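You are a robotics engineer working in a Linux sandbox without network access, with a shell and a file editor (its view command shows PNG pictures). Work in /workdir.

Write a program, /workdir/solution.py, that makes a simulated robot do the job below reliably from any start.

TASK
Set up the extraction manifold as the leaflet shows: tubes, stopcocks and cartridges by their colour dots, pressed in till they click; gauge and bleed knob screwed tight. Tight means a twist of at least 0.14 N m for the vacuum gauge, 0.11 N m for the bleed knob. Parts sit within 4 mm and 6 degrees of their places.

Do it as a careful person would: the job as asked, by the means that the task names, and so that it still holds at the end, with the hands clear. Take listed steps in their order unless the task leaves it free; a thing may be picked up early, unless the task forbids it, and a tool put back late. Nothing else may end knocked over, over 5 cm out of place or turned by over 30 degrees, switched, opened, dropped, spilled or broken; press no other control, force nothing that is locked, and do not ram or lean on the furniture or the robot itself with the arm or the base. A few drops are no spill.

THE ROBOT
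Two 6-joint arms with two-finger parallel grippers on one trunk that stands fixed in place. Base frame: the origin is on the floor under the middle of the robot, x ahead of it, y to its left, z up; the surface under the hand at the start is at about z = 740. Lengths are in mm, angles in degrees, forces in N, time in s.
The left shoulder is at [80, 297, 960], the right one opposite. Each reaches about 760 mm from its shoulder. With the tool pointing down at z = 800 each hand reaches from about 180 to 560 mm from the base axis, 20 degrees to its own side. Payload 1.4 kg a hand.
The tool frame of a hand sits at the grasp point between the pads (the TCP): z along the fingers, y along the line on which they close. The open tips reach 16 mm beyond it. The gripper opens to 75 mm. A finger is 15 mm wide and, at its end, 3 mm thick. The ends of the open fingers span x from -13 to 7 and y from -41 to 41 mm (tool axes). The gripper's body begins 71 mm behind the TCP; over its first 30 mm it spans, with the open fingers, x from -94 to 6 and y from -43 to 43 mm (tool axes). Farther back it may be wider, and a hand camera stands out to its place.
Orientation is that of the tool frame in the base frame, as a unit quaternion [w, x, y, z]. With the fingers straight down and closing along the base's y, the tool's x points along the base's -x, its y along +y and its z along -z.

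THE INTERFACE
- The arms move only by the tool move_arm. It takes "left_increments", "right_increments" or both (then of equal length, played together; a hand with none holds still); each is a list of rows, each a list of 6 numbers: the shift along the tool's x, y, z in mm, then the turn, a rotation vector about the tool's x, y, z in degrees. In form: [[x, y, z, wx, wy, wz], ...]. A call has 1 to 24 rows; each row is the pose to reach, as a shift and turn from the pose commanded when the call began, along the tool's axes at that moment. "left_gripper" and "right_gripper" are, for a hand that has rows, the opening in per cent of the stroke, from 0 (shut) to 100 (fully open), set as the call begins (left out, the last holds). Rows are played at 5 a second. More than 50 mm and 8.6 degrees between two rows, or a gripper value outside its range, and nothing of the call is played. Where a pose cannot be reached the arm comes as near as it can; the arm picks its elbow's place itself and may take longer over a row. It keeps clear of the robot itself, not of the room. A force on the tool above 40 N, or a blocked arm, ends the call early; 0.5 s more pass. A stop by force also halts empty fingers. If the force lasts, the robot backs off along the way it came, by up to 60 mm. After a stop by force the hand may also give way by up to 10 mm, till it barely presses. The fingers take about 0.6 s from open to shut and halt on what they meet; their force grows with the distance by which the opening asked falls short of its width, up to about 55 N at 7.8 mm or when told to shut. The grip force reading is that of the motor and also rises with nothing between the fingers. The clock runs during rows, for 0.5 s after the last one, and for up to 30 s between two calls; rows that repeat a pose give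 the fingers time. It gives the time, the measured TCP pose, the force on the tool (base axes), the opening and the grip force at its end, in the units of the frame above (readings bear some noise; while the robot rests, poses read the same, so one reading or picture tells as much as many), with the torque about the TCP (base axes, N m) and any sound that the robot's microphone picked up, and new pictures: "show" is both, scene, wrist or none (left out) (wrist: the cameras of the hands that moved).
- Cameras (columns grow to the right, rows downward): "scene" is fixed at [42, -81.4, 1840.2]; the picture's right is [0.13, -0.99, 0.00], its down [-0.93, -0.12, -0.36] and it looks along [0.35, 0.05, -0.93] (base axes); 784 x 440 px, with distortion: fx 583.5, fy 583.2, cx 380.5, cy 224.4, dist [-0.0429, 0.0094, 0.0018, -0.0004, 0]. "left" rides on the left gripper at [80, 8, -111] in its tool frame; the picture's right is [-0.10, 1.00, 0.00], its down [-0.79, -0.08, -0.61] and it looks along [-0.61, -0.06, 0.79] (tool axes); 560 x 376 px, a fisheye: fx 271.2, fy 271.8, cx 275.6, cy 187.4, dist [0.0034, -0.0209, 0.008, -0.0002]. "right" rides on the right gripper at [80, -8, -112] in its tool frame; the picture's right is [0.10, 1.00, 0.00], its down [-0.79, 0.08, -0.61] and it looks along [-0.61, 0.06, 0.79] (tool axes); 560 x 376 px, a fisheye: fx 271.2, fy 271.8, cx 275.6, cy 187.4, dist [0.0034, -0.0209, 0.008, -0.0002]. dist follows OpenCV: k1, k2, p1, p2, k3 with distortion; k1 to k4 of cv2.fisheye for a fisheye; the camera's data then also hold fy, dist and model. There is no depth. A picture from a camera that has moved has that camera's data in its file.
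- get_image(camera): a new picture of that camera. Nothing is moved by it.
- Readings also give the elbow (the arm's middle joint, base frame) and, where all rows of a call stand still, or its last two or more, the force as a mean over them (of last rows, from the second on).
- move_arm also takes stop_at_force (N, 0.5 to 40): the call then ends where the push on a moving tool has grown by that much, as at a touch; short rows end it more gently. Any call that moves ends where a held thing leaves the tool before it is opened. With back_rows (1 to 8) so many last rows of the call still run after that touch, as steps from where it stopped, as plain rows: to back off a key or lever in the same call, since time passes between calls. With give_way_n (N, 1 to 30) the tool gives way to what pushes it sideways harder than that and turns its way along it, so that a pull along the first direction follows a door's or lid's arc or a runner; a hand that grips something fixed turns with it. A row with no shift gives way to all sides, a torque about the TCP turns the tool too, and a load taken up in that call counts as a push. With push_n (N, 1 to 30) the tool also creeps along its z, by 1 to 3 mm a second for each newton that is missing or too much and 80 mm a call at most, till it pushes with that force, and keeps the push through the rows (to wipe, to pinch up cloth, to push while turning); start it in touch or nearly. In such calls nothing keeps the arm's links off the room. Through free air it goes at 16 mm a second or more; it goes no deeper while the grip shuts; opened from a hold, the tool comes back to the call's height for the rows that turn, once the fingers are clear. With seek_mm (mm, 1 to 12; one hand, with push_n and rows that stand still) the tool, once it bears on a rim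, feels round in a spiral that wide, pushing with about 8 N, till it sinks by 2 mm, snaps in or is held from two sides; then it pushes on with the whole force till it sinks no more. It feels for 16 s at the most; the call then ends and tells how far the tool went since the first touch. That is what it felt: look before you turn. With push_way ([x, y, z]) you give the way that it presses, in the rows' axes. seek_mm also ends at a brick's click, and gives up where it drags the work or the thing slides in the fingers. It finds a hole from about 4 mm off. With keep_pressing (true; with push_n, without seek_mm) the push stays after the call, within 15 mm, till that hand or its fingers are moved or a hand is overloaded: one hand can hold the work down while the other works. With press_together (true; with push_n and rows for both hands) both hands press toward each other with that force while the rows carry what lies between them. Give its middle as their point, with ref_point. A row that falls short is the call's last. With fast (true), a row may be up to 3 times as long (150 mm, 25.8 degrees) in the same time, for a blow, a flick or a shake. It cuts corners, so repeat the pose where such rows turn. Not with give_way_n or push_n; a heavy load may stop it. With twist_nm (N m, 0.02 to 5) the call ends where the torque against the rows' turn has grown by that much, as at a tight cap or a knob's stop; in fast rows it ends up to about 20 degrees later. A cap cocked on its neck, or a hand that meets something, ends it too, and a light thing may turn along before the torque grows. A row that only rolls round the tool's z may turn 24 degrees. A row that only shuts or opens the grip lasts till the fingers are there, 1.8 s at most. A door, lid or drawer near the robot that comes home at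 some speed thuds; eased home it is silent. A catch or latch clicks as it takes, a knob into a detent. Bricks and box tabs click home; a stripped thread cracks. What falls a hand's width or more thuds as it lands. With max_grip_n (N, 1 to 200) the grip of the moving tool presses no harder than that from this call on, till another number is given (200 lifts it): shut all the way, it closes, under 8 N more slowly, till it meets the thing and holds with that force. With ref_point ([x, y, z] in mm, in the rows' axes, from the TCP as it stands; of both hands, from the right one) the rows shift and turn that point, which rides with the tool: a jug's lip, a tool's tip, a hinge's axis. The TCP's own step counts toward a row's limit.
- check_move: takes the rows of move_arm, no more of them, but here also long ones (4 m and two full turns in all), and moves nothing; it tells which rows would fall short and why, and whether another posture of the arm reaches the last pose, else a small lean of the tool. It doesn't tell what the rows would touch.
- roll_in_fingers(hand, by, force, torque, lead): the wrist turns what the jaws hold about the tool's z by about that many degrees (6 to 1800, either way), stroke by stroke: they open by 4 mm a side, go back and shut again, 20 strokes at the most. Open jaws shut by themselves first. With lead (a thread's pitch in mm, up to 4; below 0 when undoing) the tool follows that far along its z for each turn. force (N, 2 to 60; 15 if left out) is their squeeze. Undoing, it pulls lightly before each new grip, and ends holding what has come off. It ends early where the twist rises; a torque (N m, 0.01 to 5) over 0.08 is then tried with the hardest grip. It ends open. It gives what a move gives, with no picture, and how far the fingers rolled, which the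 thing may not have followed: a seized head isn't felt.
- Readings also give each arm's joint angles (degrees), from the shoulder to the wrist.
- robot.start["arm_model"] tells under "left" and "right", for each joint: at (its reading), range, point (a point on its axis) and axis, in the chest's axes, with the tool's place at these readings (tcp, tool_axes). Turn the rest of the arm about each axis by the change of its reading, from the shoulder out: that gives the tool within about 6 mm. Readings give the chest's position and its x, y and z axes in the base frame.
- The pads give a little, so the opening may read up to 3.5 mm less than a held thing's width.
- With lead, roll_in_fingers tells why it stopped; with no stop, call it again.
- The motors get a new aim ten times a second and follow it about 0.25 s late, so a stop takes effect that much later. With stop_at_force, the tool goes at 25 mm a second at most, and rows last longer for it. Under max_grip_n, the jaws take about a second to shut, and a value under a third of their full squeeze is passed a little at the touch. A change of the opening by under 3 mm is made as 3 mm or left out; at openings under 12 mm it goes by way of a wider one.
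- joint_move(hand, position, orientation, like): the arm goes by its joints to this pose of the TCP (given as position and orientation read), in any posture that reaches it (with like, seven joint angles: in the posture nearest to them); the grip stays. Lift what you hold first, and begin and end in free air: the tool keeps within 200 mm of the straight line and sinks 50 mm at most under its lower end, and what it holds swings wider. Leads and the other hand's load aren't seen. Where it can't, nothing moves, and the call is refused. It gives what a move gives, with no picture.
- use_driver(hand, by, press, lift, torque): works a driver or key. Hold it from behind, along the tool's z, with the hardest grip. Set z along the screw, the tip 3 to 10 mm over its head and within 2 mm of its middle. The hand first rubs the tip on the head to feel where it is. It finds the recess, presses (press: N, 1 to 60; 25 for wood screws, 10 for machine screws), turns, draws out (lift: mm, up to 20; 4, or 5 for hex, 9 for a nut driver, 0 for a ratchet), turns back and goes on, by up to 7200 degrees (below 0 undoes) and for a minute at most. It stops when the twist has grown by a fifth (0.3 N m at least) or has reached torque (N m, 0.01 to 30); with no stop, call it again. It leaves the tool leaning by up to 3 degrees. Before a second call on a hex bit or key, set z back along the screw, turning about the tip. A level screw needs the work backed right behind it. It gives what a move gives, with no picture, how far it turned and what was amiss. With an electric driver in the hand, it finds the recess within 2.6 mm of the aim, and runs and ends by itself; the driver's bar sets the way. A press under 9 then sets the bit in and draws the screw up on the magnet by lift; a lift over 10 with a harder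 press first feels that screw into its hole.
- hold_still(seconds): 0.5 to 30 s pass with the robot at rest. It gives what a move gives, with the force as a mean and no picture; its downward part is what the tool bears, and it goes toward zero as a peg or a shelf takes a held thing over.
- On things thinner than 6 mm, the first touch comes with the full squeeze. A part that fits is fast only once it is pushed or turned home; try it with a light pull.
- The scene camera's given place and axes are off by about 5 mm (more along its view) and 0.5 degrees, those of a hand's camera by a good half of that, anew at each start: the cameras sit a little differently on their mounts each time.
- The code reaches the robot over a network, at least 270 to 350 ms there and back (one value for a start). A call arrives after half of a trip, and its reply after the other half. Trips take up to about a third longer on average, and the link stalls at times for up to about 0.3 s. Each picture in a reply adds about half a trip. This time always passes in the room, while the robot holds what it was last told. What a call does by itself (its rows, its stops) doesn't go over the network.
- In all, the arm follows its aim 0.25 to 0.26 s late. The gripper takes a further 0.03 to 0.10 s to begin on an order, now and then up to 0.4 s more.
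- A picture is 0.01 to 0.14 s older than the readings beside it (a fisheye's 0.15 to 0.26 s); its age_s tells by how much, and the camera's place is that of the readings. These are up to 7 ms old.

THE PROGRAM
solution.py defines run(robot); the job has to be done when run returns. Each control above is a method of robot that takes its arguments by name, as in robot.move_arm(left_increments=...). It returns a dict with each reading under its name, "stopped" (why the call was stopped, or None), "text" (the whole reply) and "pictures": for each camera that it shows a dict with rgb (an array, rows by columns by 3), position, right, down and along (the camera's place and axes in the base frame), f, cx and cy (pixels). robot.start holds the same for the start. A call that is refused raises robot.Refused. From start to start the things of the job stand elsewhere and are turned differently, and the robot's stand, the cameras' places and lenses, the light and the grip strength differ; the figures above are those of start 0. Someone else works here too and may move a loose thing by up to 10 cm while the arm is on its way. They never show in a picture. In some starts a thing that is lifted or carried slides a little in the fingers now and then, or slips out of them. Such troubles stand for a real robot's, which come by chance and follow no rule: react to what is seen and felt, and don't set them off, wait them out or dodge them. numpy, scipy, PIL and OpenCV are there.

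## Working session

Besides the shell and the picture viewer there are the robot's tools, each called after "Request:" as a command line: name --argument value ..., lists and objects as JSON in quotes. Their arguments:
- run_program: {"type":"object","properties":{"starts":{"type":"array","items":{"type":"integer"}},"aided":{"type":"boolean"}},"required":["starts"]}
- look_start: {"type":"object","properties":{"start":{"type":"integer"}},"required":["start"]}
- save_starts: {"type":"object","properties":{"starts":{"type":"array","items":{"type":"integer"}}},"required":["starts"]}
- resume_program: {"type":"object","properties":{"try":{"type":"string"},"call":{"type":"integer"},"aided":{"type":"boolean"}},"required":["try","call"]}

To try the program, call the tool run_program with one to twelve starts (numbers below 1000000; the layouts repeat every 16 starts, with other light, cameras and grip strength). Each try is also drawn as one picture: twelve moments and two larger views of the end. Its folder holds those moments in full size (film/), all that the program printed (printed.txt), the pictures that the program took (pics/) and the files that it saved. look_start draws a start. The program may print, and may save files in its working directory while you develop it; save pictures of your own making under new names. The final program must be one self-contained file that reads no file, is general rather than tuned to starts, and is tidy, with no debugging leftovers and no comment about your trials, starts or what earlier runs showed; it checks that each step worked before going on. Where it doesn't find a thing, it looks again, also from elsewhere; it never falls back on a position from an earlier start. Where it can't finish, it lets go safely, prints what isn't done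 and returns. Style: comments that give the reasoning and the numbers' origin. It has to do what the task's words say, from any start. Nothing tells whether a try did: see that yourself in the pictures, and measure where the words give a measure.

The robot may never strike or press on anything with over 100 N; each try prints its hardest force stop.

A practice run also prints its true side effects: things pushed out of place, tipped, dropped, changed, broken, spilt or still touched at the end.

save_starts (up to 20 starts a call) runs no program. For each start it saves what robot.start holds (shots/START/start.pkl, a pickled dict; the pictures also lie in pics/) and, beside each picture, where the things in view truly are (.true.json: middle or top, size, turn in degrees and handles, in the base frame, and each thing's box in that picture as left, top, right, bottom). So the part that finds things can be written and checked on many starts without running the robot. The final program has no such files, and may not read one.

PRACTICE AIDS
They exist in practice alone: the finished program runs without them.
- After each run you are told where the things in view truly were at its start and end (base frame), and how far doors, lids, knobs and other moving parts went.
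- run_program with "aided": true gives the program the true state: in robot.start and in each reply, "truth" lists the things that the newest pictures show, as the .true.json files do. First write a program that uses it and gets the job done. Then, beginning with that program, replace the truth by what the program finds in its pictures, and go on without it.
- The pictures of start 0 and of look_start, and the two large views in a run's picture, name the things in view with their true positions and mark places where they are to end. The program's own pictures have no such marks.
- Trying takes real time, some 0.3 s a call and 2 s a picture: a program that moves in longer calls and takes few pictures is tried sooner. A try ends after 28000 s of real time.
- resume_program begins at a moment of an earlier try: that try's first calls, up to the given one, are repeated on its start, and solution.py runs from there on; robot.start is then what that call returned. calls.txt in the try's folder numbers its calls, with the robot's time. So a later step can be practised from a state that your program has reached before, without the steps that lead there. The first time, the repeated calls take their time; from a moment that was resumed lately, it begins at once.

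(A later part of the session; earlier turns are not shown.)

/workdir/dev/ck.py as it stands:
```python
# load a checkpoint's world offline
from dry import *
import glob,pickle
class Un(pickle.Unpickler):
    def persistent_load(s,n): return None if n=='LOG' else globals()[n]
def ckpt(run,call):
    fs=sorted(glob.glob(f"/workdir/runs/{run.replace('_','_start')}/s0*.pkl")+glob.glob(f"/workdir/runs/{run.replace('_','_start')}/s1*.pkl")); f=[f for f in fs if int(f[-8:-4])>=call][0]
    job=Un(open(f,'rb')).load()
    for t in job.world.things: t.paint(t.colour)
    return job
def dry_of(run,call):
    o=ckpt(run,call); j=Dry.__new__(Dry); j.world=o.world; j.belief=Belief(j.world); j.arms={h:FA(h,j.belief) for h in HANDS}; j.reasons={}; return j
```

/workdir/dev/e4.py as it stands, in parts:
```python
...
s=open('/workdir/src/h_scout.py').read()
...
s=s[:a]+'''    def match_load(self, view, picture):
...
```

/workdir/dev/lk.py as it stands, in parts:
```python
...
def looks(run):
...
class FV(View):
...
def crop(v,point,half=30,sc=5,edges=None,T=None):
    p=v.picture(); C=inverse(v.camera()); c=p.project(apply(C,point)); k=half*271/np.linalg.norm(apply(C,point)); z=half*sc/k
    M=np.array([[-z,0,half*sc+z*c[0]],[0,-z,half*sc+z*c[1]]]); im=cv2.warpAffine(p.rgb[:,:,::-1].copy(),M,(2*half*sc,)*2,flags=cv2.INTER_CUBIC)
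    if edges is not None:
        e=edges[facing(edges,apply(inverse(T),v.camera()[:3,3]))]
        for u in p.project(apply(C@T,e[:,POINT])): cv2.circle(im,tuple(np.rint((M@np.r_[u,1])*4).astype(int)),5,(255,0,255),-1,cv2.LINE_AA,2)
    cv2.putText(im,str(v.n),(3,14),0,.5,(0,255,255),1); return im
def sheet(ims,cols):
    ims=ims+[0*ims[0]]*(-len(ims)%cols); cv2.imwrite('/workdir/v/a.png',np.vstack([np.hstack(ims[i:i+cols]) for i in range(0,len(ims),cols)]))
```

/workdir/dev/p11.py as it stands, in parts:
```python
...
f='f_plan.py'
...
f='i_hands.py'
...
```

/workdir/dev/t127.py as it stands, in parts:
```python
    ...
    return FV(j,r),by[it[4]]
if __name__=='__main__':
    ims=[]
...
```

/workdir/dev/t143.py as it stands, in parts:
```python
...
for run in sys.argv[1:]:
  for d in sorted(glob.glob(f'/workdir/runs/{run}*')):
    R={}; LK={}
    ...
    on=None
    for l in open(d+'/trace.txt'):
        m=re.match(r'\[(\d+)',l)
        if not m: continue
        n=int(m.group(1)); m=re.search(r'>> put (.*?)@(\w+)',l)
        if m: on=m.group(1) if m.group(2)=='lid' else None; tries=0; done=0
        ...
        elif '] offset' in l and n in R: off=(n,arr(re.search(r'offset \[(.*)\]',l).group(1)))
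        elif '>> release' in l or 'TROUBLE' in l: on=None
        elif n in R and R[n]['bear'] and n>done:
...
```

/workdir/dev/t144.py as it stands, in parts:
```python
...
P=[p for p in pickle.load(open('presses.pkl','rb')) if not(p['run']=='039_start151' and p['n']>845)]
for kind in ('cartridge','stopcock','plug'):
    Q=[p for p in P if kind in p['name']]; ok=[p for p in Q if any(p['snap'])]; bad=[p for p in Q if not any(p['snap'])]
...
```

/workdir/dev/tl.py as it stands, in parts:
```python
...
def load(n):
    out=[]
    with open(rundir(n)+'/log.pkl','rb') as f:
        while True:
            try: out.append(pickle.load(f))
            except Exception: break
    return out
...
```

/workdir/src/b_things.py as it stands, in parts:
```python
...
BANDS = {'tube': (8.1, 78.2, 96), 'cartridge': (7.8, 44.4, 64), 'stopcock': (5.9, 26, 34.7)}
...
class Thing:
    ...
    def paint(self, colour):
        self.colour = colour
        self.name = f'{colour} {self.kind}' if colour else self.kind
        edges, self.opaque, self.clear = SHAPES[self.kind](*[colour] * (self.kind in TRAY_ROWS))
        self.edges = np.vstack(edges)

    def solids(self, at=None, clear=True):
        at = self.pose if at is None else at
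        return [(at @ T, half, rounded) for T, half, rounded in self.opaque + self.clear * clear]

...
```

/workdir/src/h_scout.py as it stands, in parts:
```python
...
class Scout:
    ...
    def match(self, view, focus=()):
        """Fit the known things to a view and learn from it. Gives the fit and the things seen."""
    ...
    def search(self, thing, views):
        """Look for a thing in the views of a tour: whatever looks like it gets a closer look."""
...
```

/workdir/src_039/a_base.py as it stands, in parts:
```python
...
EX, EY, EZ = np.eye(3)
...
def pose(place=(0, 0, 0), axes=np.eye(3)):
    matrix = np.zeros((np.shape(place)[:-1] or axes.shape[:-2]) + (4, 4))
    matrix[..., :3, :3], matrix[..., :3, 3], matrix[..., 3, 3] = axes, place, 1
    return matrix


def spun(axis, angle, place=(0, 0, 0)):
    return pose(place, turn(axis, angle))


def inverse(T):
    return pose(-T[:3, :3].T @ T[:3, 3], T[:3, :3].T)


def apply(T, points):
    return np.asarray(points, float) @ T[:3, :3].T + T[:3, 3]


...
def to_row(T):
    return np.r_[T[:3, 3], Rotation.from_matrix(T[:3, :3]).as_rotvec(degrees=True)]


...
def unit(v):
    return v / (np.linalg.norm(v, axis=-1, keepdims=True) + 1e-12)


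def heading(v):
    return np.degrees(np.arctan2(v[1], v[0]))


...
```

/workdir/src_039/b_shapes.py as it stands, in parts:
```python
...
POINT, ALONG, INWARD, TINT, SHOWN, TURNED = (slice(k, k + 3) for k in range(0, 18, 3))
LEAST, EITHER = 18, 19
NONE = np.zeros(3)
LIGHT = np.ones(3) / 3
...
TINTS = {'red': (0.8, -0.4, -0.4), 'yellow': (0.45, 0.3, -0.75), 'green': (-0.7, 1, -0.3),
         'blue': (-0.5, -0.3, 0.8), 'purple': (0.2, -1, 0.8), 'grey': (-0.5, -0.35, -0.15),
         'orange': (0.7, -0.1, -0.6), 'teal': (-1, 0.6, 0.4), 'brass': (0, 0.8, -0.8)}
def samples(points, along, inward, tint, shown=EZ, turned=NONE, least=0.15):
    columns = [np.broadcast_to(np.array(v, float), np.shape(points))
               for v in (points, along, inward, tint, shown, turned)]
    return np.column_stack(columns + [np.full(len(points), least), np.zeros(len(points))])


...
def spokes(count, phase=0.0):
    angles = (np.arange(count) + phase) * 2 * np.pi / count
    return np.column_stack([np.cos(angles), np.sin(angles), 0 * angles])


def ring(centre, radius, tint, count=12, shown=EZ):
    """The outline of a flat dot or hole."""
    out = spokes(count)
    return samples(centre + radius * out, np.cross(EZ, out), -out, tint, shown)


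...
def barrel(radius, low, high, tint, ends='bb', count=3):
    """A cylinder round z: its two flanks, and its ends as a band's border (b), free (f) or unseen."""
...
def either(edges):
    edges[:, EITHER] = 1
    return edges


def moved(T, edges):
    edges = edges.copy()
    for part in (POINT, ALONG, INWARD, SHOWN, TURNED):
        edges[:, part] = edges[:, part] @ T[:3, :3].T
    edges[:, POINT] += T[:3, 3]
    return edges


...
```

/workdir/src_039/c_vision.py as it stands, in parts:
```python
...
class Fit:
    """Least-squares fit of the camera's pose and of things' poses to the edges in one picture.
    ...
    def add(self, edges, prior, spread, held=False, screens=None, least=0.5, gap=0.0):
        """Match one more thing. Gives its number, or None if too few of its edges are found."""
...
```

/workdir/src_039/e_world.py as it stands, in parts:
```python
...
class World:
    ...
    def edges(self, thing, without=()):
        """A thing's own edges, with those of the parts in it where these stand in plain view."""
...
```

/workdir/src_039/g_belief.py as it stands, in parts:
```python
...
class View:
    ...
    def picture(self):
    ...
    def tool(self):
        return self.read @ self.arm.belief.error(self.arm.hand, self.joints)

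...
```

```bash
cd /workdir/dev; cat > t145.py <<'E'
# dataset of held cartridge looks
from lk import *
import re
def arr(s): return np.array([float(x) for x in s.split()])
with open('hc.pkl','wb') as out:
  for run in ('026','027','034','036','039'):
    for d in sorted(glob.glob(f'/workdir/runs/{run}*')):
        name=d.split('/')[-1].replace('start',''); L=looks(name); on=None
        for l in open(d+'/trace.txt'):
            m=re.match(r'\[(\d+)',l)
            if not m: continue
            n=int(m.group(1)); m=re.search(r'>> put (.*?)@(\w+)',l)
            if m: on=dict(run=name,n=n,name=m.group(1),seat=m.group(2),looks=[]) if 'cartridge' in m.group(1) and not(name=='039_151' and n>900) else None
            elif not on: continue
            elif '] look' in l and n in L and L[n]['load']: on['looks'].append(L[n])
            elif '>> release' in l or 'TROUBLE' in l:
                m=re.search(r'off \[(.*)\]',l); on['off']=arr(m.group(1)) if m else None
                pickle.dump(on,out); on=None
E
OMP_NUM_THREADS=1 python t145.py; ls -la hc.pkl
cat > hc.py <<'E'
from lk import *
def puts():
    with open('/workdir/dev/hc.pkl','rb') as f:
        while True:
            try: yield pickle.load(f)
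            except EOFError: return
J=dry_of('039_151',815)
def setup(r):
    w=J.world; by={t.name:t for t in w.things}
    for t in w.things:
        t.paint(t.colour); t.holder=None; t.astray=False
        if t.name in r['things']: t.pose,s,t.depth=r['things'][t.name]; t.seat=by.get(s)
        else: t.holder=1
    v=FV(J,r); v.load=by[r['load']]; v.hold=v.arm.hold=v.arm.grasp=r['grasp']; return v
E
cat > t146.py <<'E'
from hc import *
ims=[]
for i,p in enumerate(puts()):
    if i%37==3 and p['looks']:
        r=p['looks'][0]; v=setup(r); T=r['tool']@r['hold']; ims.append(crop(v,apply(T,(0,0,42)),50,6,v.load.edges,T)[:,150:450]); print(p['run'],r['n'],np.degrees(np.arctan2(-r['hold'][0,2],-r['hold'][2,2])).round())
sheet(ims[:8],8)
E
OMP_NUM_THREADS=1 python t146.py
```

```text
-rw-r--r-- 1 agent agent 262460651 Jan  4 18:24 hc.pkl
026_48 636 44.0
026_56 676 60.0
027_65 762 44.0
027_72 711 59.0
034_103 736 43.0
034_111 867 31.0
036_115 396 -55.0
036_131 667 49.0
039_142 698 42.0
039_150 390 65.0
```

View /workdir/v/a.png

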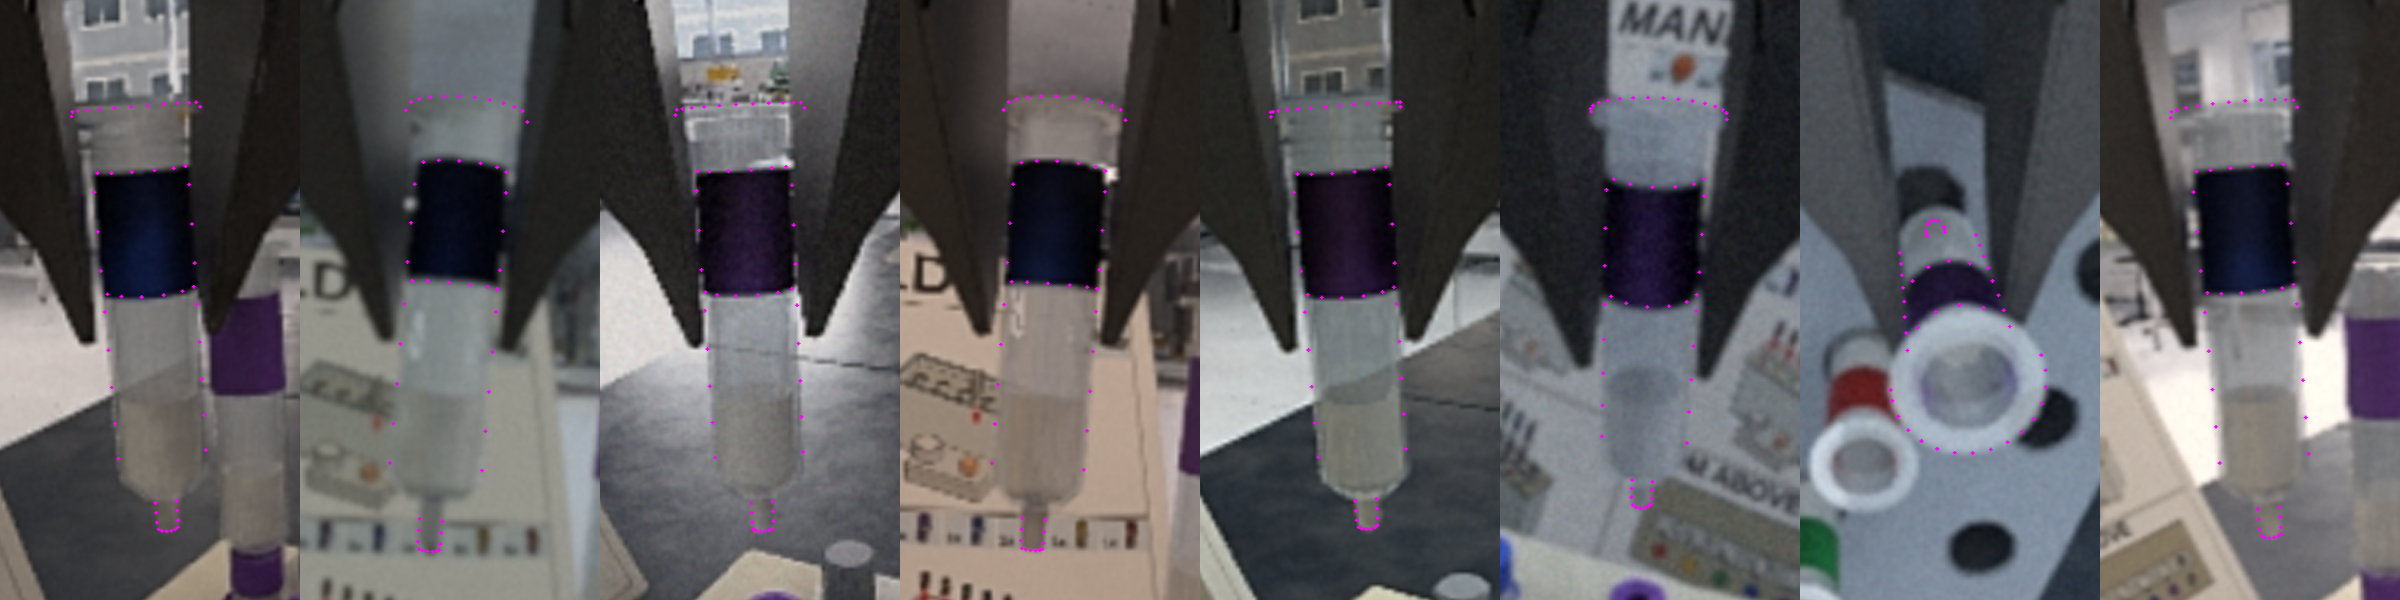

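```bash
cd /workdir/dev; cat > t147.py <<'E'
from hc import *
np.set_printoptions(precision=2,suppress=True,linewidth=200)
def arcs(radius,z,way,tint,count):
    out=spokes(count); return samples(radius*out+z*EZ,np.cross(EZ,out),-way,tint,out,NONE,0.2)
def model(t,var):
    r,lo,hi=BANDS['cartridge']; tint=np.array(TINTS[t.colour])
    if var==0: e=t.edges.copy(); e[e[:,TINT].min(1)>0,EITHER]=1; return e
    pale=either(np.vstack([barrel(10.5,72.5,74,LIGHT,'-f',1),barrel(7.7,11,44,LIGHT,'--',5),barrel(1.9,0,6,LIGHT,'f-')]))
    n={1:14,2:28,3:28}[var]
    e=[pale,arcs(r,lo,-EZ,tint/2-LIGHT,n),arcs(r,hi,EZ,tint/2-LIGHT,n)]
    e.append(barrel(r,lo,hi,tint,'--',3) if var<3 else either(barrel(r,lo,hi,tint-LIGHT,'--',6)))
    return np.vstack(e)
def fit1(v,edges,spread,least=0.3):
    arm,thing,grasp=v.arm,v.load,v.arm.grasp; square=heading(grasp[[2,0],2]); pivot=8*EZ
    fit=Fit(v.picture(),v.tool(),arm.mount,[0]*6); pads=spun(1,square,pivot); local=inverse(pads)@grasp
    screens=J.world.screens(more=thing.solids(v.tool()@grasp,False))
    if fit.add(moved(local,edges),pads,spread,True,screens,least,v.gap): return fit.pose(1)@local,fit.last['count'],fit.last['share']
    return grasp,0,0
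if __name__=='__main__':
  res=[]
  for p in puts():
    if p['seat']!='lid' or len(p['looks'])!=2 or p['off'] is None: continue
    row=[]
    for r in p['looks']:
        v=setup(r); v.arm.grasp=p['looks'][0]['grasp']; o=[]
        closing=unit(r['tool'][:3,1]*(1,1,0)); ax=np.array([np.cross(closing,EZ),closing,EZ])
        for var in range(4):
            h,c,s=fit1(v,model(v.load,var),(1.2,.5,.7,1,2.5,.7))
            o.append(np.r_[ax@(r['tool']@h-r['tool']@v.arm.grasp)[:3,3],c,s])
        row.append(o)
    true=ax@((r['tool']@r['hold']-r['tool']@v.arm.grasp)[:3,3]-p['off'])
    res.append((p['run'],p['n'],np.array(row),true,np.degrees(np.arctan2(-r['hold'][0,2],-r['hold'][2,2]))))
  pickle.dump(res,open('hcr.pkl','wb'))
  A=np.array([r[2] for r in res]); T=np.array([r[3] for r in res]); print(len(A),'true',T.mean(0),T.std(0))
  for var in range(4):
    a=A[:,:,var]; d=a[:,0,:3]-a[:,1,:3]
    print(var,'mean',a.mean((0,1)),'sd',a[...,:3].std((0,1)),'look diff',d.std(0),'p99',np.percentile(abs(d),99,axis=0),'vs true',(a[:,1,:3]-T).std(0),(a[:,:,:3].mean(1)-T).std(0))
E
time OMP_NUM_THREADS=1 python t147.py
```

```text
262 true [ 0.89  0.25 -0.09] [1.81 1.62 1.31]
0 mean [ 0.54 -0.21 -0.02 33.09  0.68] sd [0.85 0.88 0.54] look diff [0.82 0.26 0.17] p99 [3.27 0.92 0.56] vs true [1.65 1.22 1.14] [1.69 1.22 1.14]
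1 mean [ 0.64 -0.22 -0.04 36.95  0.76] sd [0.85 0.89 0.56] look diff [0.87 0.26 0.13] p99 [3.56 1.04 0.48] vs true [1.65 1.21 1.12] [1.68 1.22 1.13]
2 mean [ 0.67 -0.21 -0.05 48.53  0.81] sd [0.85 0.88 0.57] look diff [0.82 0.28 0.12] p99 [3.44 1.37 0.4 ] vs true [1.69 1.21 1.12] [1.7  1.22 1.12]
3 mean [ 0.62 -0.21 -0.05 58.07  0.88] sd [0.87 0.88 0.57] look diff [0.84 0.27 0.13] p99 [3.42 1.27 0.41] vs true [1.69 1.21 1.12] [1.7  1.22 1.12]
real	0m39.929s
user	0m39.763s
sys	0m0.304s
```

```bash
cd /workdir/dev; cat > t148.py <<'E'
from t147 import *
def ml(v,edges,extra=()):
    arm,thing,grasp,best,least=v.arm,v.load,v.arm.grasp,None,0; roll=.7; log=[]
    askew,square=1+35*abs(grasp[1,2]),heading(grasp[[2,0],2]); hold=grasp
    guesses=[(8*EZ,0,(1.2,0.5,0.7,askew,2.5,roll),0.4),(8*EZ,0,(4,0.5,4,askew,8,roll),0.52)]
    guesses+=[(apply(grasp,73*EZ),swing,(2,0.5,2,askew+1,5,roll),0.6) for swing in (-12,12,-24,24,-36)]
    for pivot,swing,spread,share in guesses:
        fit=Fit(v.picture(),v.tool(),arm.mount,[0]*6)
        pads,local=spun(1,square+swing,pivot),inverse(spun(1,square,pivot))@grasp
        screens=J.world.screens(more=thing.solids(v.tool()@pads@local,False))
        if fit.add(moved(local,edges),pads,spread,True,screens,share,v.gap) and fit.last['count']>least:
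            best,hold=fit,fit.pose(1)@local; arm.grasp=hold if least else grasp
        log.append(f"{fit.last['count']}/{fit.last['shown']}")
        least=max(least,fit.last['count']) if least else 1.25*fit.last['count']+4
    return hold,log
if __name__=='__main__':
  want={('039_151',827),('039_138',578),('039_142',625),('039_147',697),('039_143',879)}
  ims=[]
  for p in puts():
    if (p['run'],p['n']) not in want: continue
    for var in (0,3):
        g=p['looks'][0]['grasp']; g0=g
        for r in p['looks'][:6 if p['run']!='039_151' else 3]:
            v=setup(r); v.arm.grasp=g; h,log=ml(v,model(v.load,var)); g=v.arm.grasp
            print(p['run'],r['n'],var,r['gap'],to_row(inverse(g0)@h)[2].round(1),(h-g0)[:3,3].round(1),round(heading(h[[2,0],2])-heading(g0[[2,0],2]),1),' '.join(log))
            if var==3:
                T=r['tool']@h; ims.append(crop(v,apply(r['tool']@g0,(0,0,45)),52,4,model(v.load,3),T)[:,110:310])
  sheet(ims,11)
E
OMP_NUM_THREADS=1 python t148.py
```

```text
039_138 583 0 17.5 -5.1 [13.9  0.  -8.7] 11.3 17/50 26/48 18/50 24/50 10/51 16/48 12/39
039_138 586 0 17.5 -15.2 [19.4  0.3  0.5] 4.8 23/49 43/49 19/49 24/48 18/50 19/48 17/50
039_138 588 0 17.5 -15.2 [21.   0.2 -1.5] 6.6 36/48 44/48 39/49 44/48 32/50 27/47 17/50
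039_138 609 0 17.5 -13.6 [20.9  0.9 -3.9] 8.8 38/49 46/49 27/49 45/49 29/49 46/49 25/49
039_138 611 0 17.5 -13.4 [21.1  0.8 -4.3] 9.1 36/49 40/49 27/48 41/49 27/49 40/49 17/43
039_138 629 0 17.5 -6.4 [ 26.1   1.  -21.2] 23.6 28/49 42/47 27/48 41/46 24/49 40/46 21/44
039_138 583 3 17.5 1.0 [-0.5 -0.6 -1.1] 0.7 32/67 43/67 40/68 25/66 22/68 25/60 21/52
039_138 586 3 17.5 0.0 [0. 0. 0.] 0.0 24/68 29/67 36/67 31/66 20/67 22/67 29/66
039_138 588 3 17.5 8.8 [-10.1   0.4  -1.6] -11.4 22/68 38/68 27/68 34/68 21/68 27/65 24/65
039_138 609 3 17.5 6.8 [-8.6 -0.8 -0.2] -12.9 28/68 25/69 31/69 32/67 32/66 30/66 26/56
039_138 611 3 17.5 14.3 [  2.9   2.5 -25.9] 11.1 22/68 34/70 25/64 26/62 27/65 38/61 21/62
039_138 629 3 17.5 14.3 [  2.9   2.5 -25.9] 11.1 20/59 27/60 28/63 31/59 28/64 28/55 32/56
039_142 628 0 18.3 0.4 [-0.6 -0.5  0.1] -0.5 29/50 30/51 22/53 24/51 24/53 15/49 14/47
039_142 630 0 18.3 -0.0 [ 2.4 -0.4 -2.4] 3.3 22/50 23/50 27/53 23/50 20/53 23/50 16/49
039_142 650 0 18.3 0.9 [-3.1 -0.6  1.8] -3.7 30/53 34/53 34/53 18/50 34/53 19/50 16/49
039_142 671 0 18.2 0.0 [0. 0. 0.] 0.0 17/50 17/51 27/53 23/49 27/53 15/50 17/49
039_142 684 0 18.3 0.0 [0. 0. 0.] 0.0 12/51 11/53 18/50 18/50 25/47 17/50 29/49
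039_142 693 0 18.3 0.0 [0. 0. 0.] 0.0 11/50 12/51 15/53 20/50 23/49 17/49 26/49
039_142 628 3 18.3 0.2 [-0.7 -0.6  0.4] -1.1 59/68 61/71 41/71 54/68 38/69 27/69 38/68
039_142 630 3 18.3 0.1 [-0.5 -0.5  0.3] -0.9 54/68 53/68 57/69 54/68 48/69 49/69 36/68
039_142 650 3 18.3 0.8 [-3.2 -0.6  2.1] -4.7 62/71 65/69 65/69 38/68 65/69 37/67 32/67
039_142 671 3 18.2 3.0 [-14.   -0.8  10. ] -14.0 23/68 30/68 59/69 33/68 45/68 34/62 45/68
039_142 684 3 18.3 15.9 [-42.6  -0.1  20.5] -37.6 33/70 39/69 58/63 35/68 58/63 37/68 59/64
039_142 693 3 18.3 15.8 [-42.5  -0.1  20.5] -37.4 57/64 57/64 57/64 57/64 29/59 35/67 27/49
039_143 882 0 17.5 1.7 [-2.8 -1.6 -0.4] -0.5 31/47 35/47 33/46 34/47 28/46 21/45 14/38
039_143 884 0 17.5 2.5 [-2.6 -1.9 -1.4] -1.5 22/49 29/47 32/46 27/46 25/47 24/45 14/38
039_143 882 3 17.5 1.8 [-2.9 -1.7 -0.4] -0.5 55/67 59/66 57/65 58/66 28/62 24/61 29/55
039_143 884 3 17.5 1.5 [-0.4 -1.2 -1.5] 2.4 48/68 54/67 54/65 55/67 38/66 36/67 23/55
039_147 701 0 17.2 -0.8 [0.1 0.4 1.3] -1.0 27/48 27/48 28/47 23/48 22/49 17/48 12/43
039_147 703 0 17.2 -0.7 [-0.1  0.4  1.5] -1.4 30/48 30/48 30/46 22/49 21/47 21/48 25/47
039_147 723 0 17.2 -0.6 [ 1.4  0.1 -0.8] 1.5 24/49 23/49 23/46 23/46 23/48 21/46 17/42
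039_147 744 0 17.2 -0.7 [ 1.1  0.1 -0.4] 1.0 25/49 25/49 23/49 19/47 21/49 23/48 14/46
039_147 701 3 17.2 -1.0 [0.1 0.4 1.6] -1.7 57/64 57/64 57/64 56/64 40/64 47/62 18/65
039_147 703 3 17.2 -1.0 [-0.1  0.3  1.8] -2.1 59/64 59/64 59/64 49/63 36/64 35/57 20/65
039_147 723 3 17.2 -0.8 [ 1.4  0.1 -0.6] 1.0 57/64 57/64 52/65 57/64 36/64 36/57 33/66
039_147 744 3 17.2 -0.7 [ 1.2  0.1 -0.4] 0.8 53/64 51/64 45/64 51/64 39/64 36/59 30/64
039_151 831 0 14.8 7.1 [-6.5  0.2 -5.1] -1.7 12/28 25/32 19/41 10/24 15/36 11/23 15/33
039_151 833 0 14.8 7.1 [-6.7  0.2 -5.1] -1.9 24/32 23/32 17/32 22/28 15/38 14/29 13/29
039_151 835 0 14.8 7.1 [-6.7  0.3 -5.1] -2.0 21/30 22/30 13/29 19/29 16/31 11/27 17/31
039_151 831 3 14.8 7.1 [-6.8  0.2 -5.1] -2.0 9/41 43/48 35/51 12/37 28/58 12/36 19/43
039_151 833 3 14.8 7.1 [-6.9  0.  -5. ] -2.1 41/48 40/48 40/46 43/49 24/47 15/39 21/43
039_151 835 3 14.8 7.1 [-6.9  0.2 -5.1] -2.1 41/47 42/47 39/45 39/47 23/44 15/38 21/46
```

View /workdir/v/a.png

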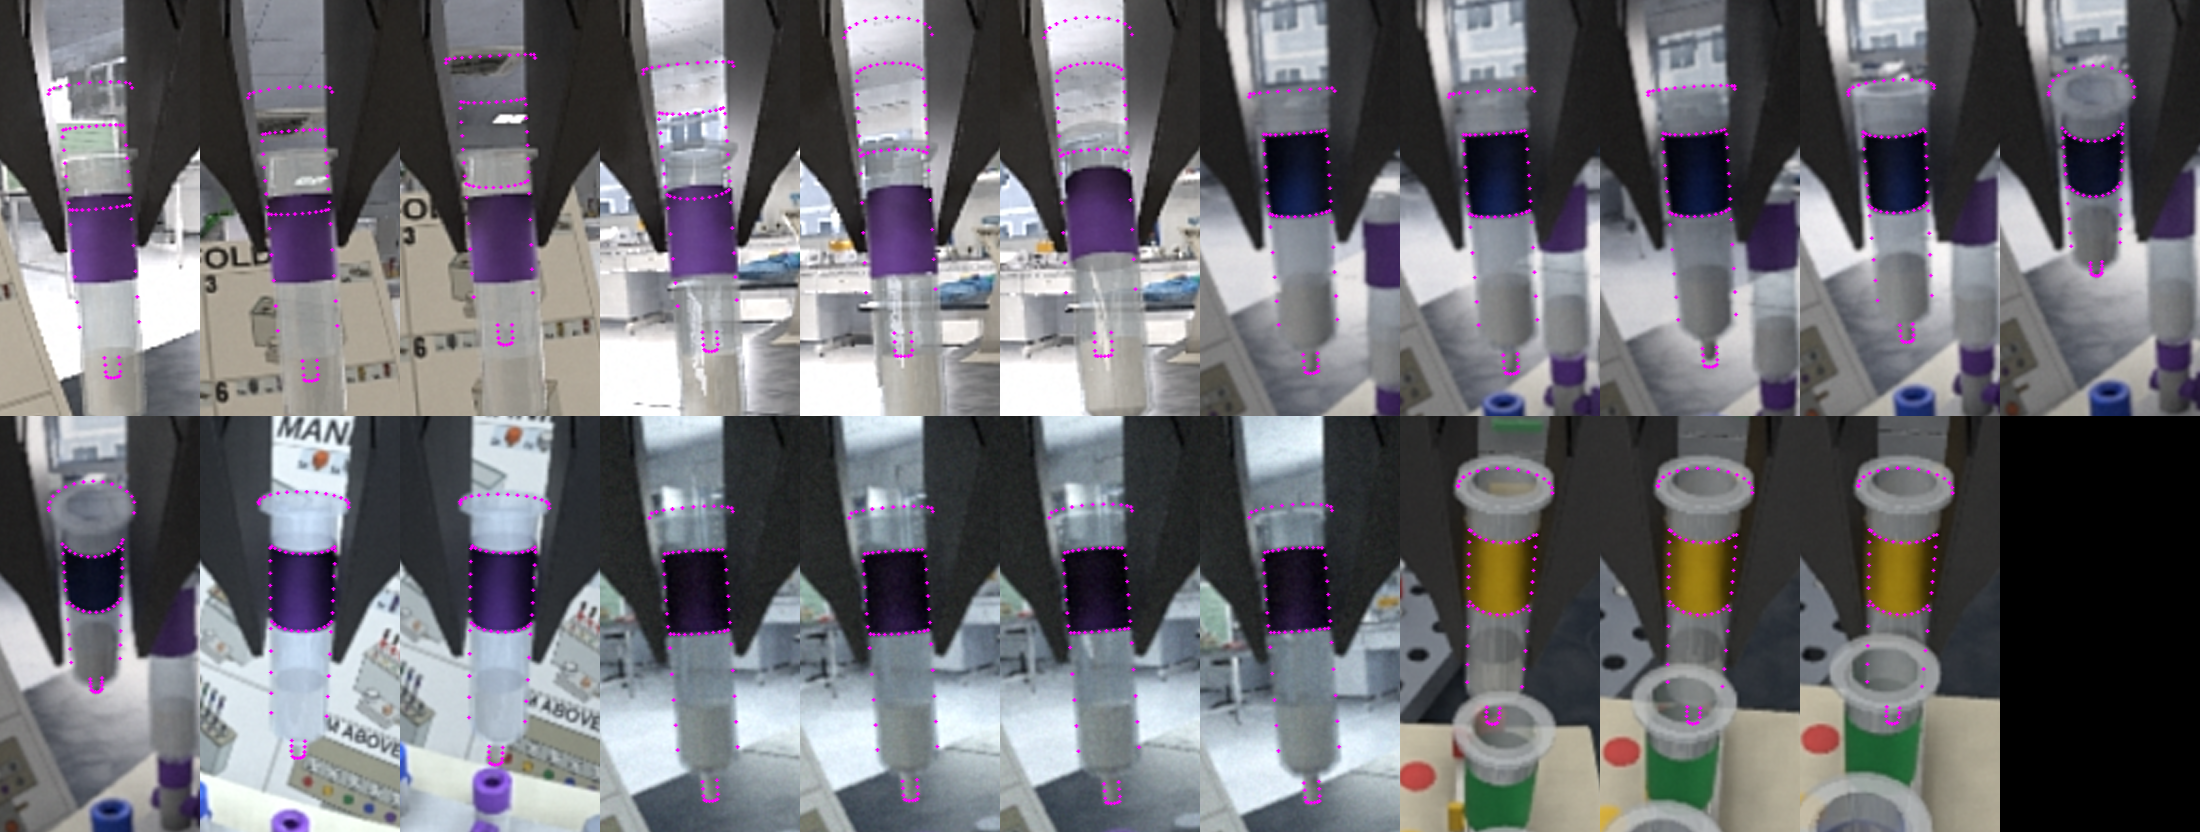

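```bash
cd /workdir/dev; cat > t149.py <<'E'
from t147 import *
def model(t,hole=6.5):
    r,lo,hi=BANDS['cartridge']; tint=np.array(TINTS[t.colour])/2-LIGHT
    band=barrel(r,lo,hi,tint,'bb',0)
    return np.vstack([either(np.vstack([barrel(10.5,72.5,74,LIGHT,'bf',1),barrel(7.7,11,44,LIGHT,'--',5),barrel(1.9,0,6,LIGHT,'f-'),barrel(r,lo,hi,tint,'--',6),ring((0,0,74),hole,LIGHT,16)])),band,moved(spun(2,180/14),band)])
def ml(v,edges):
    arm,thing,grasp,best,least=v.arm,v.load,v.arm.grasp,None,0; roll=.7; log=[]
    askew,square=1+35*abs(grasp[1,2]),heading(grasp[[2,0],2]); hold=None
    guesses=[(8*EZ,0,0,(1.2,0.5,0.7,askew,2.5,roll),0.55),(8*EZ,0,0,(4,0.5,4,askew,8,roll),0.6)]
    guesses+=[(apply(grasp,73*EZ),swing,slide,(3,0.5,3,askew+1,5,roll),0.6) for slide in (0,-12,12) for swing in range(-36,25,12)]
    for pivot,swing,slide,spread,share in guesses:
        fit=Fit(v.picture(),v.tool(),arm.mount,[0]*6)
        pads,local=spun(1,square+swing,pivot)@pose(slide*EZ),inverse(spun(1,square,pivot))@grasp
        screens=J.world.screens(more=thing.solids(v.tool()@pads@local,False))
        if fit.add(moved(local,edges),pads,spread,True,screens,share,v.gap) and fit.last['count']>least:
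            best,hold=fit,fit.pose(1)@local; arm.grasp=hold if least else grasp
        log.append((fit.last['count'],fit.last['shown']))
        least=max(least,fit.last['count']) if least else 1.25*fit.last['count']+4
    return hold,log
if __name__=='__main__':
  want={('039_151',827),('039_138',578),('039_142',625),('036_136',589),('039_143',879)}
  ims=[]
  for p in puts():
    if (p['run'],p['n']) not in want: continue
    g=p['looks'][0]['grasp']; g0=g
    for r in p['looks'][:7 if p['run']!='039_151' else 3]:
        v=setup(r); v.arm.grasp=g; h,log=ml(v,model(v.load)); g=v.arm.grasp
        if h is None: print('none'); h=g
        print(p['run'],r['n'],r['gap'],(apply(h,73*EZ)-apply(g0,73*EZ)).round(1),(h-g0)[:3,3].round(1),round(heading(h[[2,0],2])-heading(g0[[2,0],2]),1),log[0],sorted(log[1:])[-3:])
        T=r['tool']@h; ims.append(crop(v,apply(r['tool']@g0,(0,0,45)),52,4,model(v.load),T)[:,110:310])
  sheet(ims,12)
E
time OMP_NUM_THREADS=1 python t149.py
```

```text
036_136 594 19.2 [ 0.5 -0.1 -0.4] [-0.  -1.   0.9] -1.1 (63, 75) [(65, 75), (65, 75), (65, 75)]
036_136 596 19.2 [ 0.4 -0.  -0.3] [-0. -1.  1.] -1.1 (66, 75) [(64, 75), (64, 75), (65, 75)]
036_136 614 18.9 [ 0.  -0.   0.4] [-1.7 -1.   4.6] -3.6 (59, 75) [(54, 75), (55, 75), (61, 75)]
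036_136 632 18.6 [ 0.9  0.3 -0.4] [ 0.8  2.3 -0.3] -0.1 (51, 75) [(57, 74), (59, 74), (59, 74)]
036_136 648 18.3 [ 0.5  0.2 -0.1] [-0.6  3.1  2.5] -2.2 (54, 75) [(66, 74), (69, 74), (70, 74)]
036_136 662 18.3 [ 0.5  0.4 -0.1] [-0.7  3.5  2.9] -2.6 (50, 73) [(53, 73), (56, 74), (57, 74)]
036_136 674 18.3 [-0.5  0.1  0.1] [-31.3   3.5  37.6] -38.9 (23, 71) [(43, 88), (45, 88), (61, 91)]
039_138 583 17.5 [14.4 -0.2  7.8] [18.9  0.1  1.9] 5.8 (34, 76) [(56, 75), (59, 75), (59, 75)]
039_138 586 17.5 [14.6  0.1  7. ] [19.5  0.3  0.4] 6.4 (62, 76) [(50, 77), (62, 76), (64, 75)]
039_138 588 17.5 [14.8 -0.3  7. ] [20.   0.2 -0.1] 6.9 (58, 75) [(58, 75), (59, 75), (63, 75)]
039_138 609 17.5 [13.4 -0.2  6.7] [20.3  0.8 -3.2] 9.5 (50, 74) [(60, 74), (60, 74), (61, 74)]
039_138 611 17.5 [14.9  0.   5. ] [23.6  1.2 -8.2] 12.4 (43, 74) [(60, 74), (61, 74), (62, 74)]
039_138 629 17.5 [12.  -0.2  5.1] [ 26.2   1.1 -21.7] 24.0 (43, 74) [(53, 72), (57, 73), (58, 73)]
039_142 628 18.3 [ 0.3 -0.3 -0.6] [-0.7 -0.5  0.4] -1.1 (64, 78) [(57, 95), (66, 79), (66, 79)]
039_142 630 18.3 [ 0.3 -0.3 -0.4] [-0.6 -0.5  0.4] -1.0 (65, 78) [(63, 97), (64, 78), (67, 97)]
039_142 650 18.3 [ 1.1 -0.1 -2. ] [-3.2 -0.6  2.1] -4.7 (66, 81) [(68, 79), (68, 79), (68, 79)]
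039_142 671 18.2 [ 1.2 -0.1 -2.7] [-13.7  -0.8   8.9] -14.8 (34, 78) [(60, 95), (65, 95), (67, 94)]
039_142 684 18.3 [-0.5 -0.2 -0.8] [-41.5  -0.1  20.1] -36.7 (47, 96) [(78, 89), (79, 90), (80, 89)]
039_142 693 18.3 [-0.5 -0.2 -0.9] [-41.9  -0.   20. ] -37.1 (74, 89) [(76, 89), (76, 90), (76, 91)]
039_143 882 17.5 [-2.3  0.2 -1.1] [-2.3 -1.6 -1.1] 0.0 (71, 93) [(68, 91), (69, 90), (69, 91)]
039_143 884 17.5 [-2.5  0.1 -0.7] [-0.2 -1.2 -2.1] 2.1 (65, 93) [(64, 90), (65, 89), (66, 90)]
039_151 831 14.8 [  2.8   0.1 -14. ] [ -6.1   0.3 -11.4] -7.3 (19, 65) [(59, 71), (61, 70), (62, 71)]
039_151 833 14.8 [  3.1   0.2 -14.4] [ -6.3   0.3 -11.6] -7.7 (58, 64) [(58, 64), (59, 64), (59, 64)]
039_151 835 14.8 [  3.1   0.2 -14.3] [ -6.4   0.3 -11.6] -7.7 (58, 64) [(58, 63), (58, 64), (58, 64)]
real	0m6.878s
user	0m6.589s
sys	0m0.214s
```

View /workdir/v/a.png

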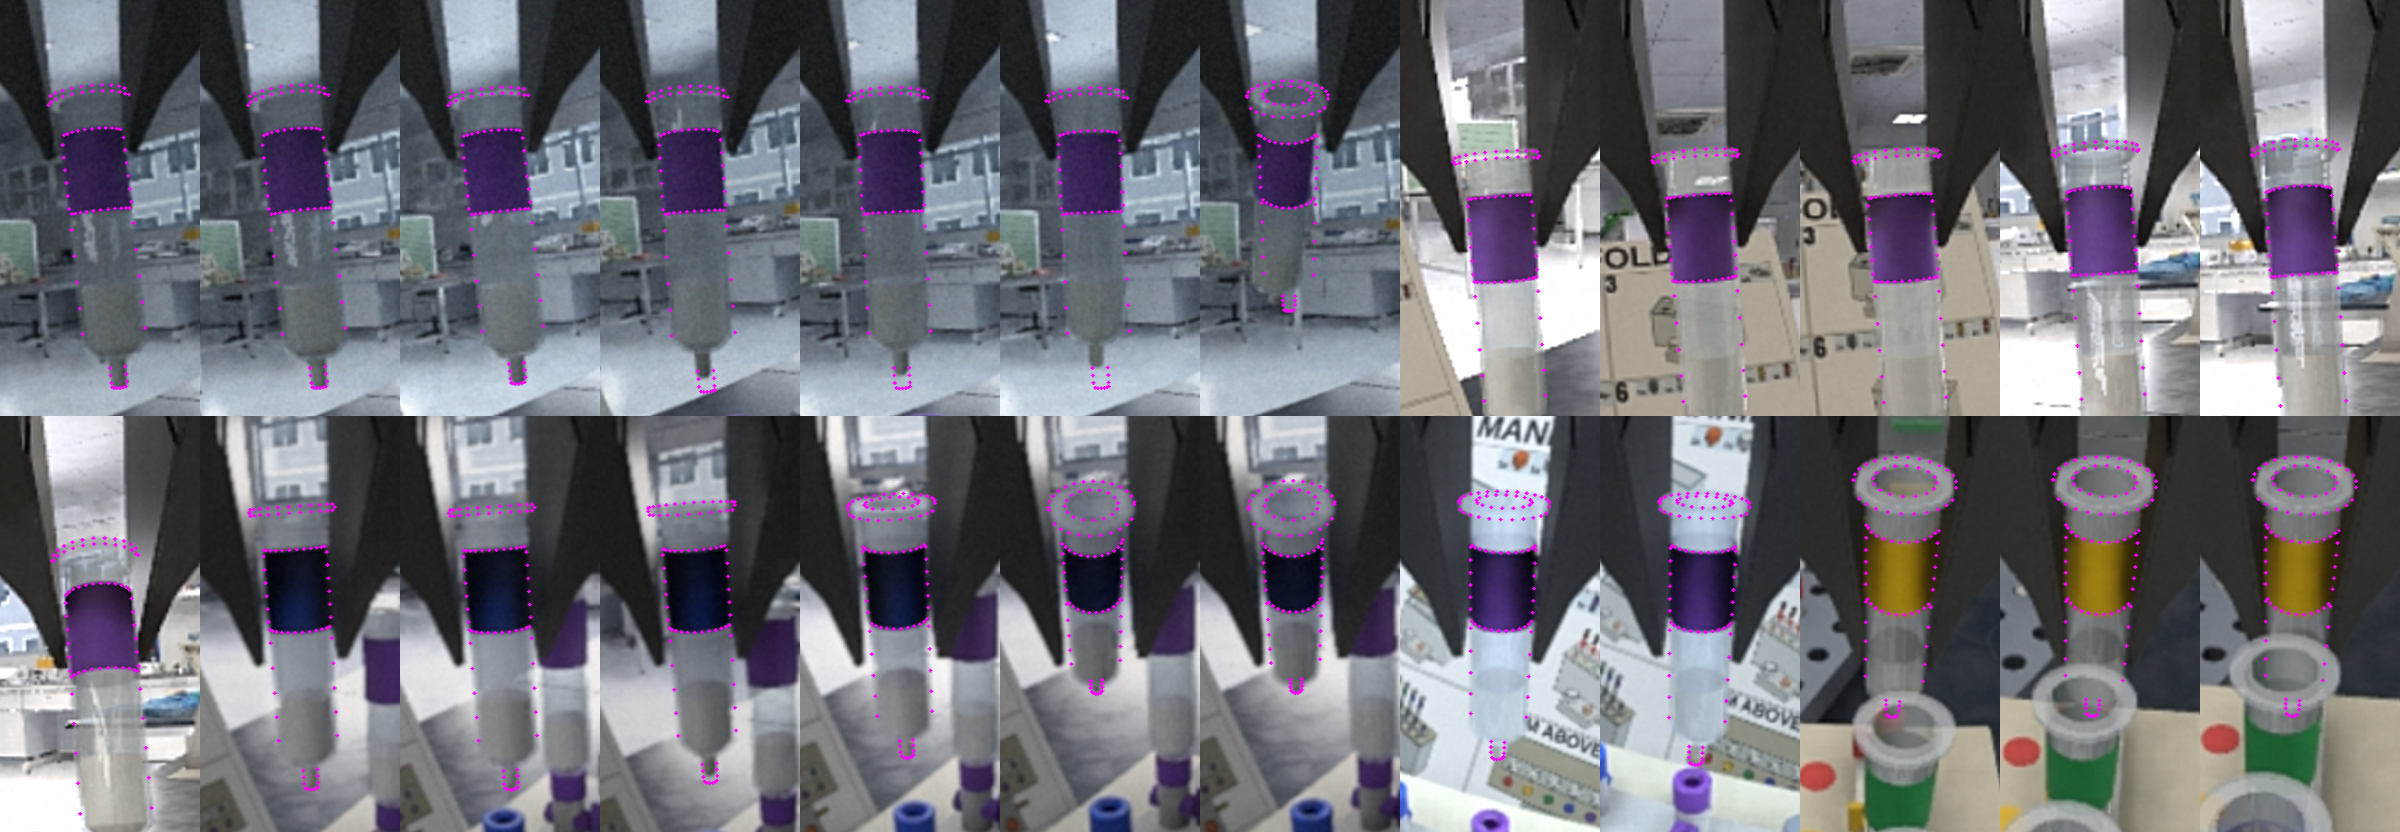

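```bash
cd /workdir/dev; cat > t150.py <<'E'
from t149 import *
def allfits(v,edges):
    arm,thing,grasp=v.arm,v.load,v.arm.grasp; roll=.7; out=[]
    askew,square=1+35*abs(grasp[1,2]),heading(grasp[[2,0],2])
    guesses=[(8*EZ,0,0,(1.2,0.5,0.7,askew,2.5,roll)),(8*EZ,0,0,(4,0.5,4,askew,8,roll))]
    guesses+=[(apply(grasp,73*EZ),swing,slide,(3,0.5,3,askew+1,5,roll)) for slide in (0,-12,12) for swing in range(-36,25,12)]
    for pivot,swing,slide,spread in guesses:
        fit=Fit(v.picture(),v.tool(),arm.mount,[0]*6)
        pads,local=spun(1,square+swing,pivot)@pose(slide*EZ),inverse(spun(1,square,pivot))@grasp
        screens=J.world.screens(more=thing.solids(v.tool()@pads@local,False))
        ok=fit.add(moved(local,edges),pads,spread,True,screens,0.2,v.gap)
        out.append((fit.last['count'],fit.last['shown'],fit.pose(1)@local if ok else grasp))
    return out
res=[]
for i,p in enumerate(puts()):
    if i%2!=int(sys.argv[1]): continue
    for k,r in enumerate(p['looks'][:2]):
        v=setup(r); v.arm.grasp=g=p['looks'][0]['grasp']
        res.append(dict(run=p['run'],n=r['n'],k=k,seat=p['seat'],nl=len(p['looks']),g=g,old=r['hold'],tool=r['tool'],fits=allfits(v,model(v.load))))
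pickle.dump(res,open(f'hcf{sys.argv[1]}.pkl','wb'))
E
time (OMP_NUM_THREADS=1 python t150.py 0 & OMP_NUM_THREADS=1 python t150.py 1; wait)
cat > t151.py <<'E'
import pickle,numpy as np
np.set_printoptions(precision=2,suppress=True,linewidth=200)
R=pickle.load(open('hcf0.pkl','rb'))+pickle.load(open('hcf1.pkl','rb'))
m=lambda f:1.6*f[0]-.6*f[1]
for seat in ('lid','tray'):
    Q=[r for r in R if r['seat']==seat]
    print(seat,len(Q),'share0',np.percentile([r['fits'][0][0]/max(1,r['fits'][0][1]) for r in Q],[0,1,2,5,10,50]))
    for r in Q:
        f0=r['fits'][0]; b=max(r['fits'][1:],key=m); d=np.linalg.norm((b[2]-f0[2])[:3,3])
        if m(b)-m(f0)>9 and d>2: print(' ',r['run'],r['n'],r['k'],r['nl'],f0[:2],b[:2],round(m(b)-m(f0)),'foot',(f0[2]-r['g'])[:3,3].round(1),(b[2]-r['g'])[:3,3].round(1),'old',(r['old']-r['g'])[:3,3].round(1))
E
python t151.py
```

```text
lid 542 share0 [0.21 0.51 0.67 0.71 0.75 0.83]
  027_73 582 1 2 (58, 75) (64, 75) 10 foot [-0.5  0.2 -0.2] [-5.4  0.3  4.9] old [-0.2 -0.  -0.7]
  034_111 869 1 2 (46, 76) (69, 93) 27 foot [ 3.  -0.2 -4.2] [-2.7 -0.9 -2.7] old [-2.9 -0.9 -2. ]
  039_138 583 0 6 (34, 76) (59, 75) 41 foot [-0.2 -0.6 -1.3] [18.9  0.1  1.9] old [13.9  0.  -8.7]
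  039_138 586 1 6 (24, 77) (64, 76) 65 foot [ 0.5  0.1 -1.1] [19.5  0.3  0.3] old [19.4  0.3  0.5]
  036_121 596 1 2 (52, 77) (61, 71) 18 foot [ 1.7  0.1 -2.8] [-1.3 -1.9 -0. ] old [-1.3 -1.6  0.1]
  036_136 740 0 11 (16, 78) (49, 95) 43 foot [ 0.4 -0.6  0.5] [-18.   -1.8  29.9] old [0. 0. 0.]
  036_136 742 1 11 (23, 79) (48, 88) 35 foot [0.6 0.1 1.8] [-14.8  -5.3  21.6] old [0. 0. 0.]
  039_151 831 0 12 (19, 65) (62, 71) 65 foot [-0.2  0.3 -0.5] [ -6.1   0.3 -11.4] old [-6.5  0.2 -5.1]
  039_151 833 1 12 (16, 65) (59, 64) 69 foot [ 1.7  0.4 -0.4] [ -6.6   0.5 -11.8] old [-6.7  0.2 -5.1]
tray 130 share0 [0.23 0.26 0.29 0.32 0.39 0.83]
  026_62 370 0 3 (29, 75) (67, 79) 58 foot [0.4 0.1 1.6] [ 1.  -0.7 14.7] old [ 1.7 -0.5 13.2]
  026_62 372 1 3 (32, 76) (66, 76) 54 foot [0.1 0.  2. ] [ 1.  -0.7 14.6] old [ 1.5 -0.5 13.5]
  027_73 300 0 2 (20, 63) (54, 63) 54 foot [ 1.1 -0.1  2.2] [-9.   0.1  1.1] old [0. 0. 0.]
  027_73 302 1 2 (21, 64) (54, 63) 53 foot [1.  0.7 2.3] [-9.4  0.2  1.6] old [-10.5   0.    4.9]
  036_126 435 0 3 (26, 76) (56, 83) 44 foot [-0.4 -0.2 -0.6] [-28.1   3.5  16.9] old [0. 0. 0.]
  036_126 438 1 3 (30, 77) (62, 87) 45 foot [-1.3 -0.6 -0.3] [-27.1   3.1  16.1] old [0. 0. 0.]
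  036_136 717 0 2 (30, 72) (70, 90) 53 foot [ 0.7  2.5 -2.8] [-30.8   6.4  37.6] old [-0.4  3.4  2.2]
  036_136 719 1 2 (24, 75) (59, 90) 47 foot [-1.7 -0.2  1. ] [-29.7   4.3  35.1] old [-0.4  3.4  2.2]
  036_136 820 0 2 (28, 79) (40, 94) 10 foot [0.3 0.4 1.4] [-30.6  -0.9  41.3] old [0. 0. 0.]
  036_136 822 1 2 (21, 79) (45, 91) 31 foot [0.7 0.5 0.8] [-32.9  -1.   38.3] old [0. 0. 0.]
  039_142 703 0 2 (20, 79) (67, 90) 69 foot [-0.3 -0.4  0.7] [-41.5   0.1  20.1] old [-3.1 -0.6  1.8]
  039_142 705 1 2 (18, 79) (73, 90) 81 foot [-0.5 -0.6  1. ] [-41.7   0.3  19.9] old [-43.2   0.5  20.8]
  036_126 353 0 11 (30, 78) (62, 87) 46 foot [-2.4  0.2  0.8] [-29.1   2.7  19.9] old [0. 0. 0.]
  036_126 355 1 11 (31, 76) (61, 87) 41 foot [-2.4  0.3  1.1] [-29.6   3.2  19.9] old [0. 0. 0.]
  036_126 441 0 8 (28, 76) (56, 89) 37 foot [-0.4 -0.3  0.1] [-33.8   1.6  22.3] old [0. 0. 0.]
  036_126 443 1 8 (25, 78) (59, 88) 48 foot [-0.2 -0.1  0.2] [-33.7   1.7  22. ] old [0. 0. 0.]
  039_137 358 0 2 (38, 59) (51, 59) 21 foot [-2.1  0.5 -3.1] [-4.8  0.1 -0.4] old [-5.4  0.   1. ]
  039_137 360 1 2 (30, 57) (56, 59) 40 foot [-1.7  0.5 -3.1] [-4.8  0.3 -0.3] old [-5.5  0.3  1.2]
  039_138 360 1 2 (62, 79) (69, 80) 11 foot [-0.8  1.3 -1.5] [-3.1  1.5  0.9] old [-0.9  1.3 -1.6]
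  039_142 698 0 2 (29, 78) (70, 90) 58 foot [ 0.4 -0.3  1.1] [-41.3   0.1  20.2] old [-3.1 -0.6  1.8]
  039_142 700 1 2 (24, 78) (73, 90) 71 foot [-0.2 -0.4  1.4] [-41.1   0.1  19.9] old [-3.1 -0.6  1.8]
real	1m25.417s
user	2m49.121s
sys	0m0.366s
```

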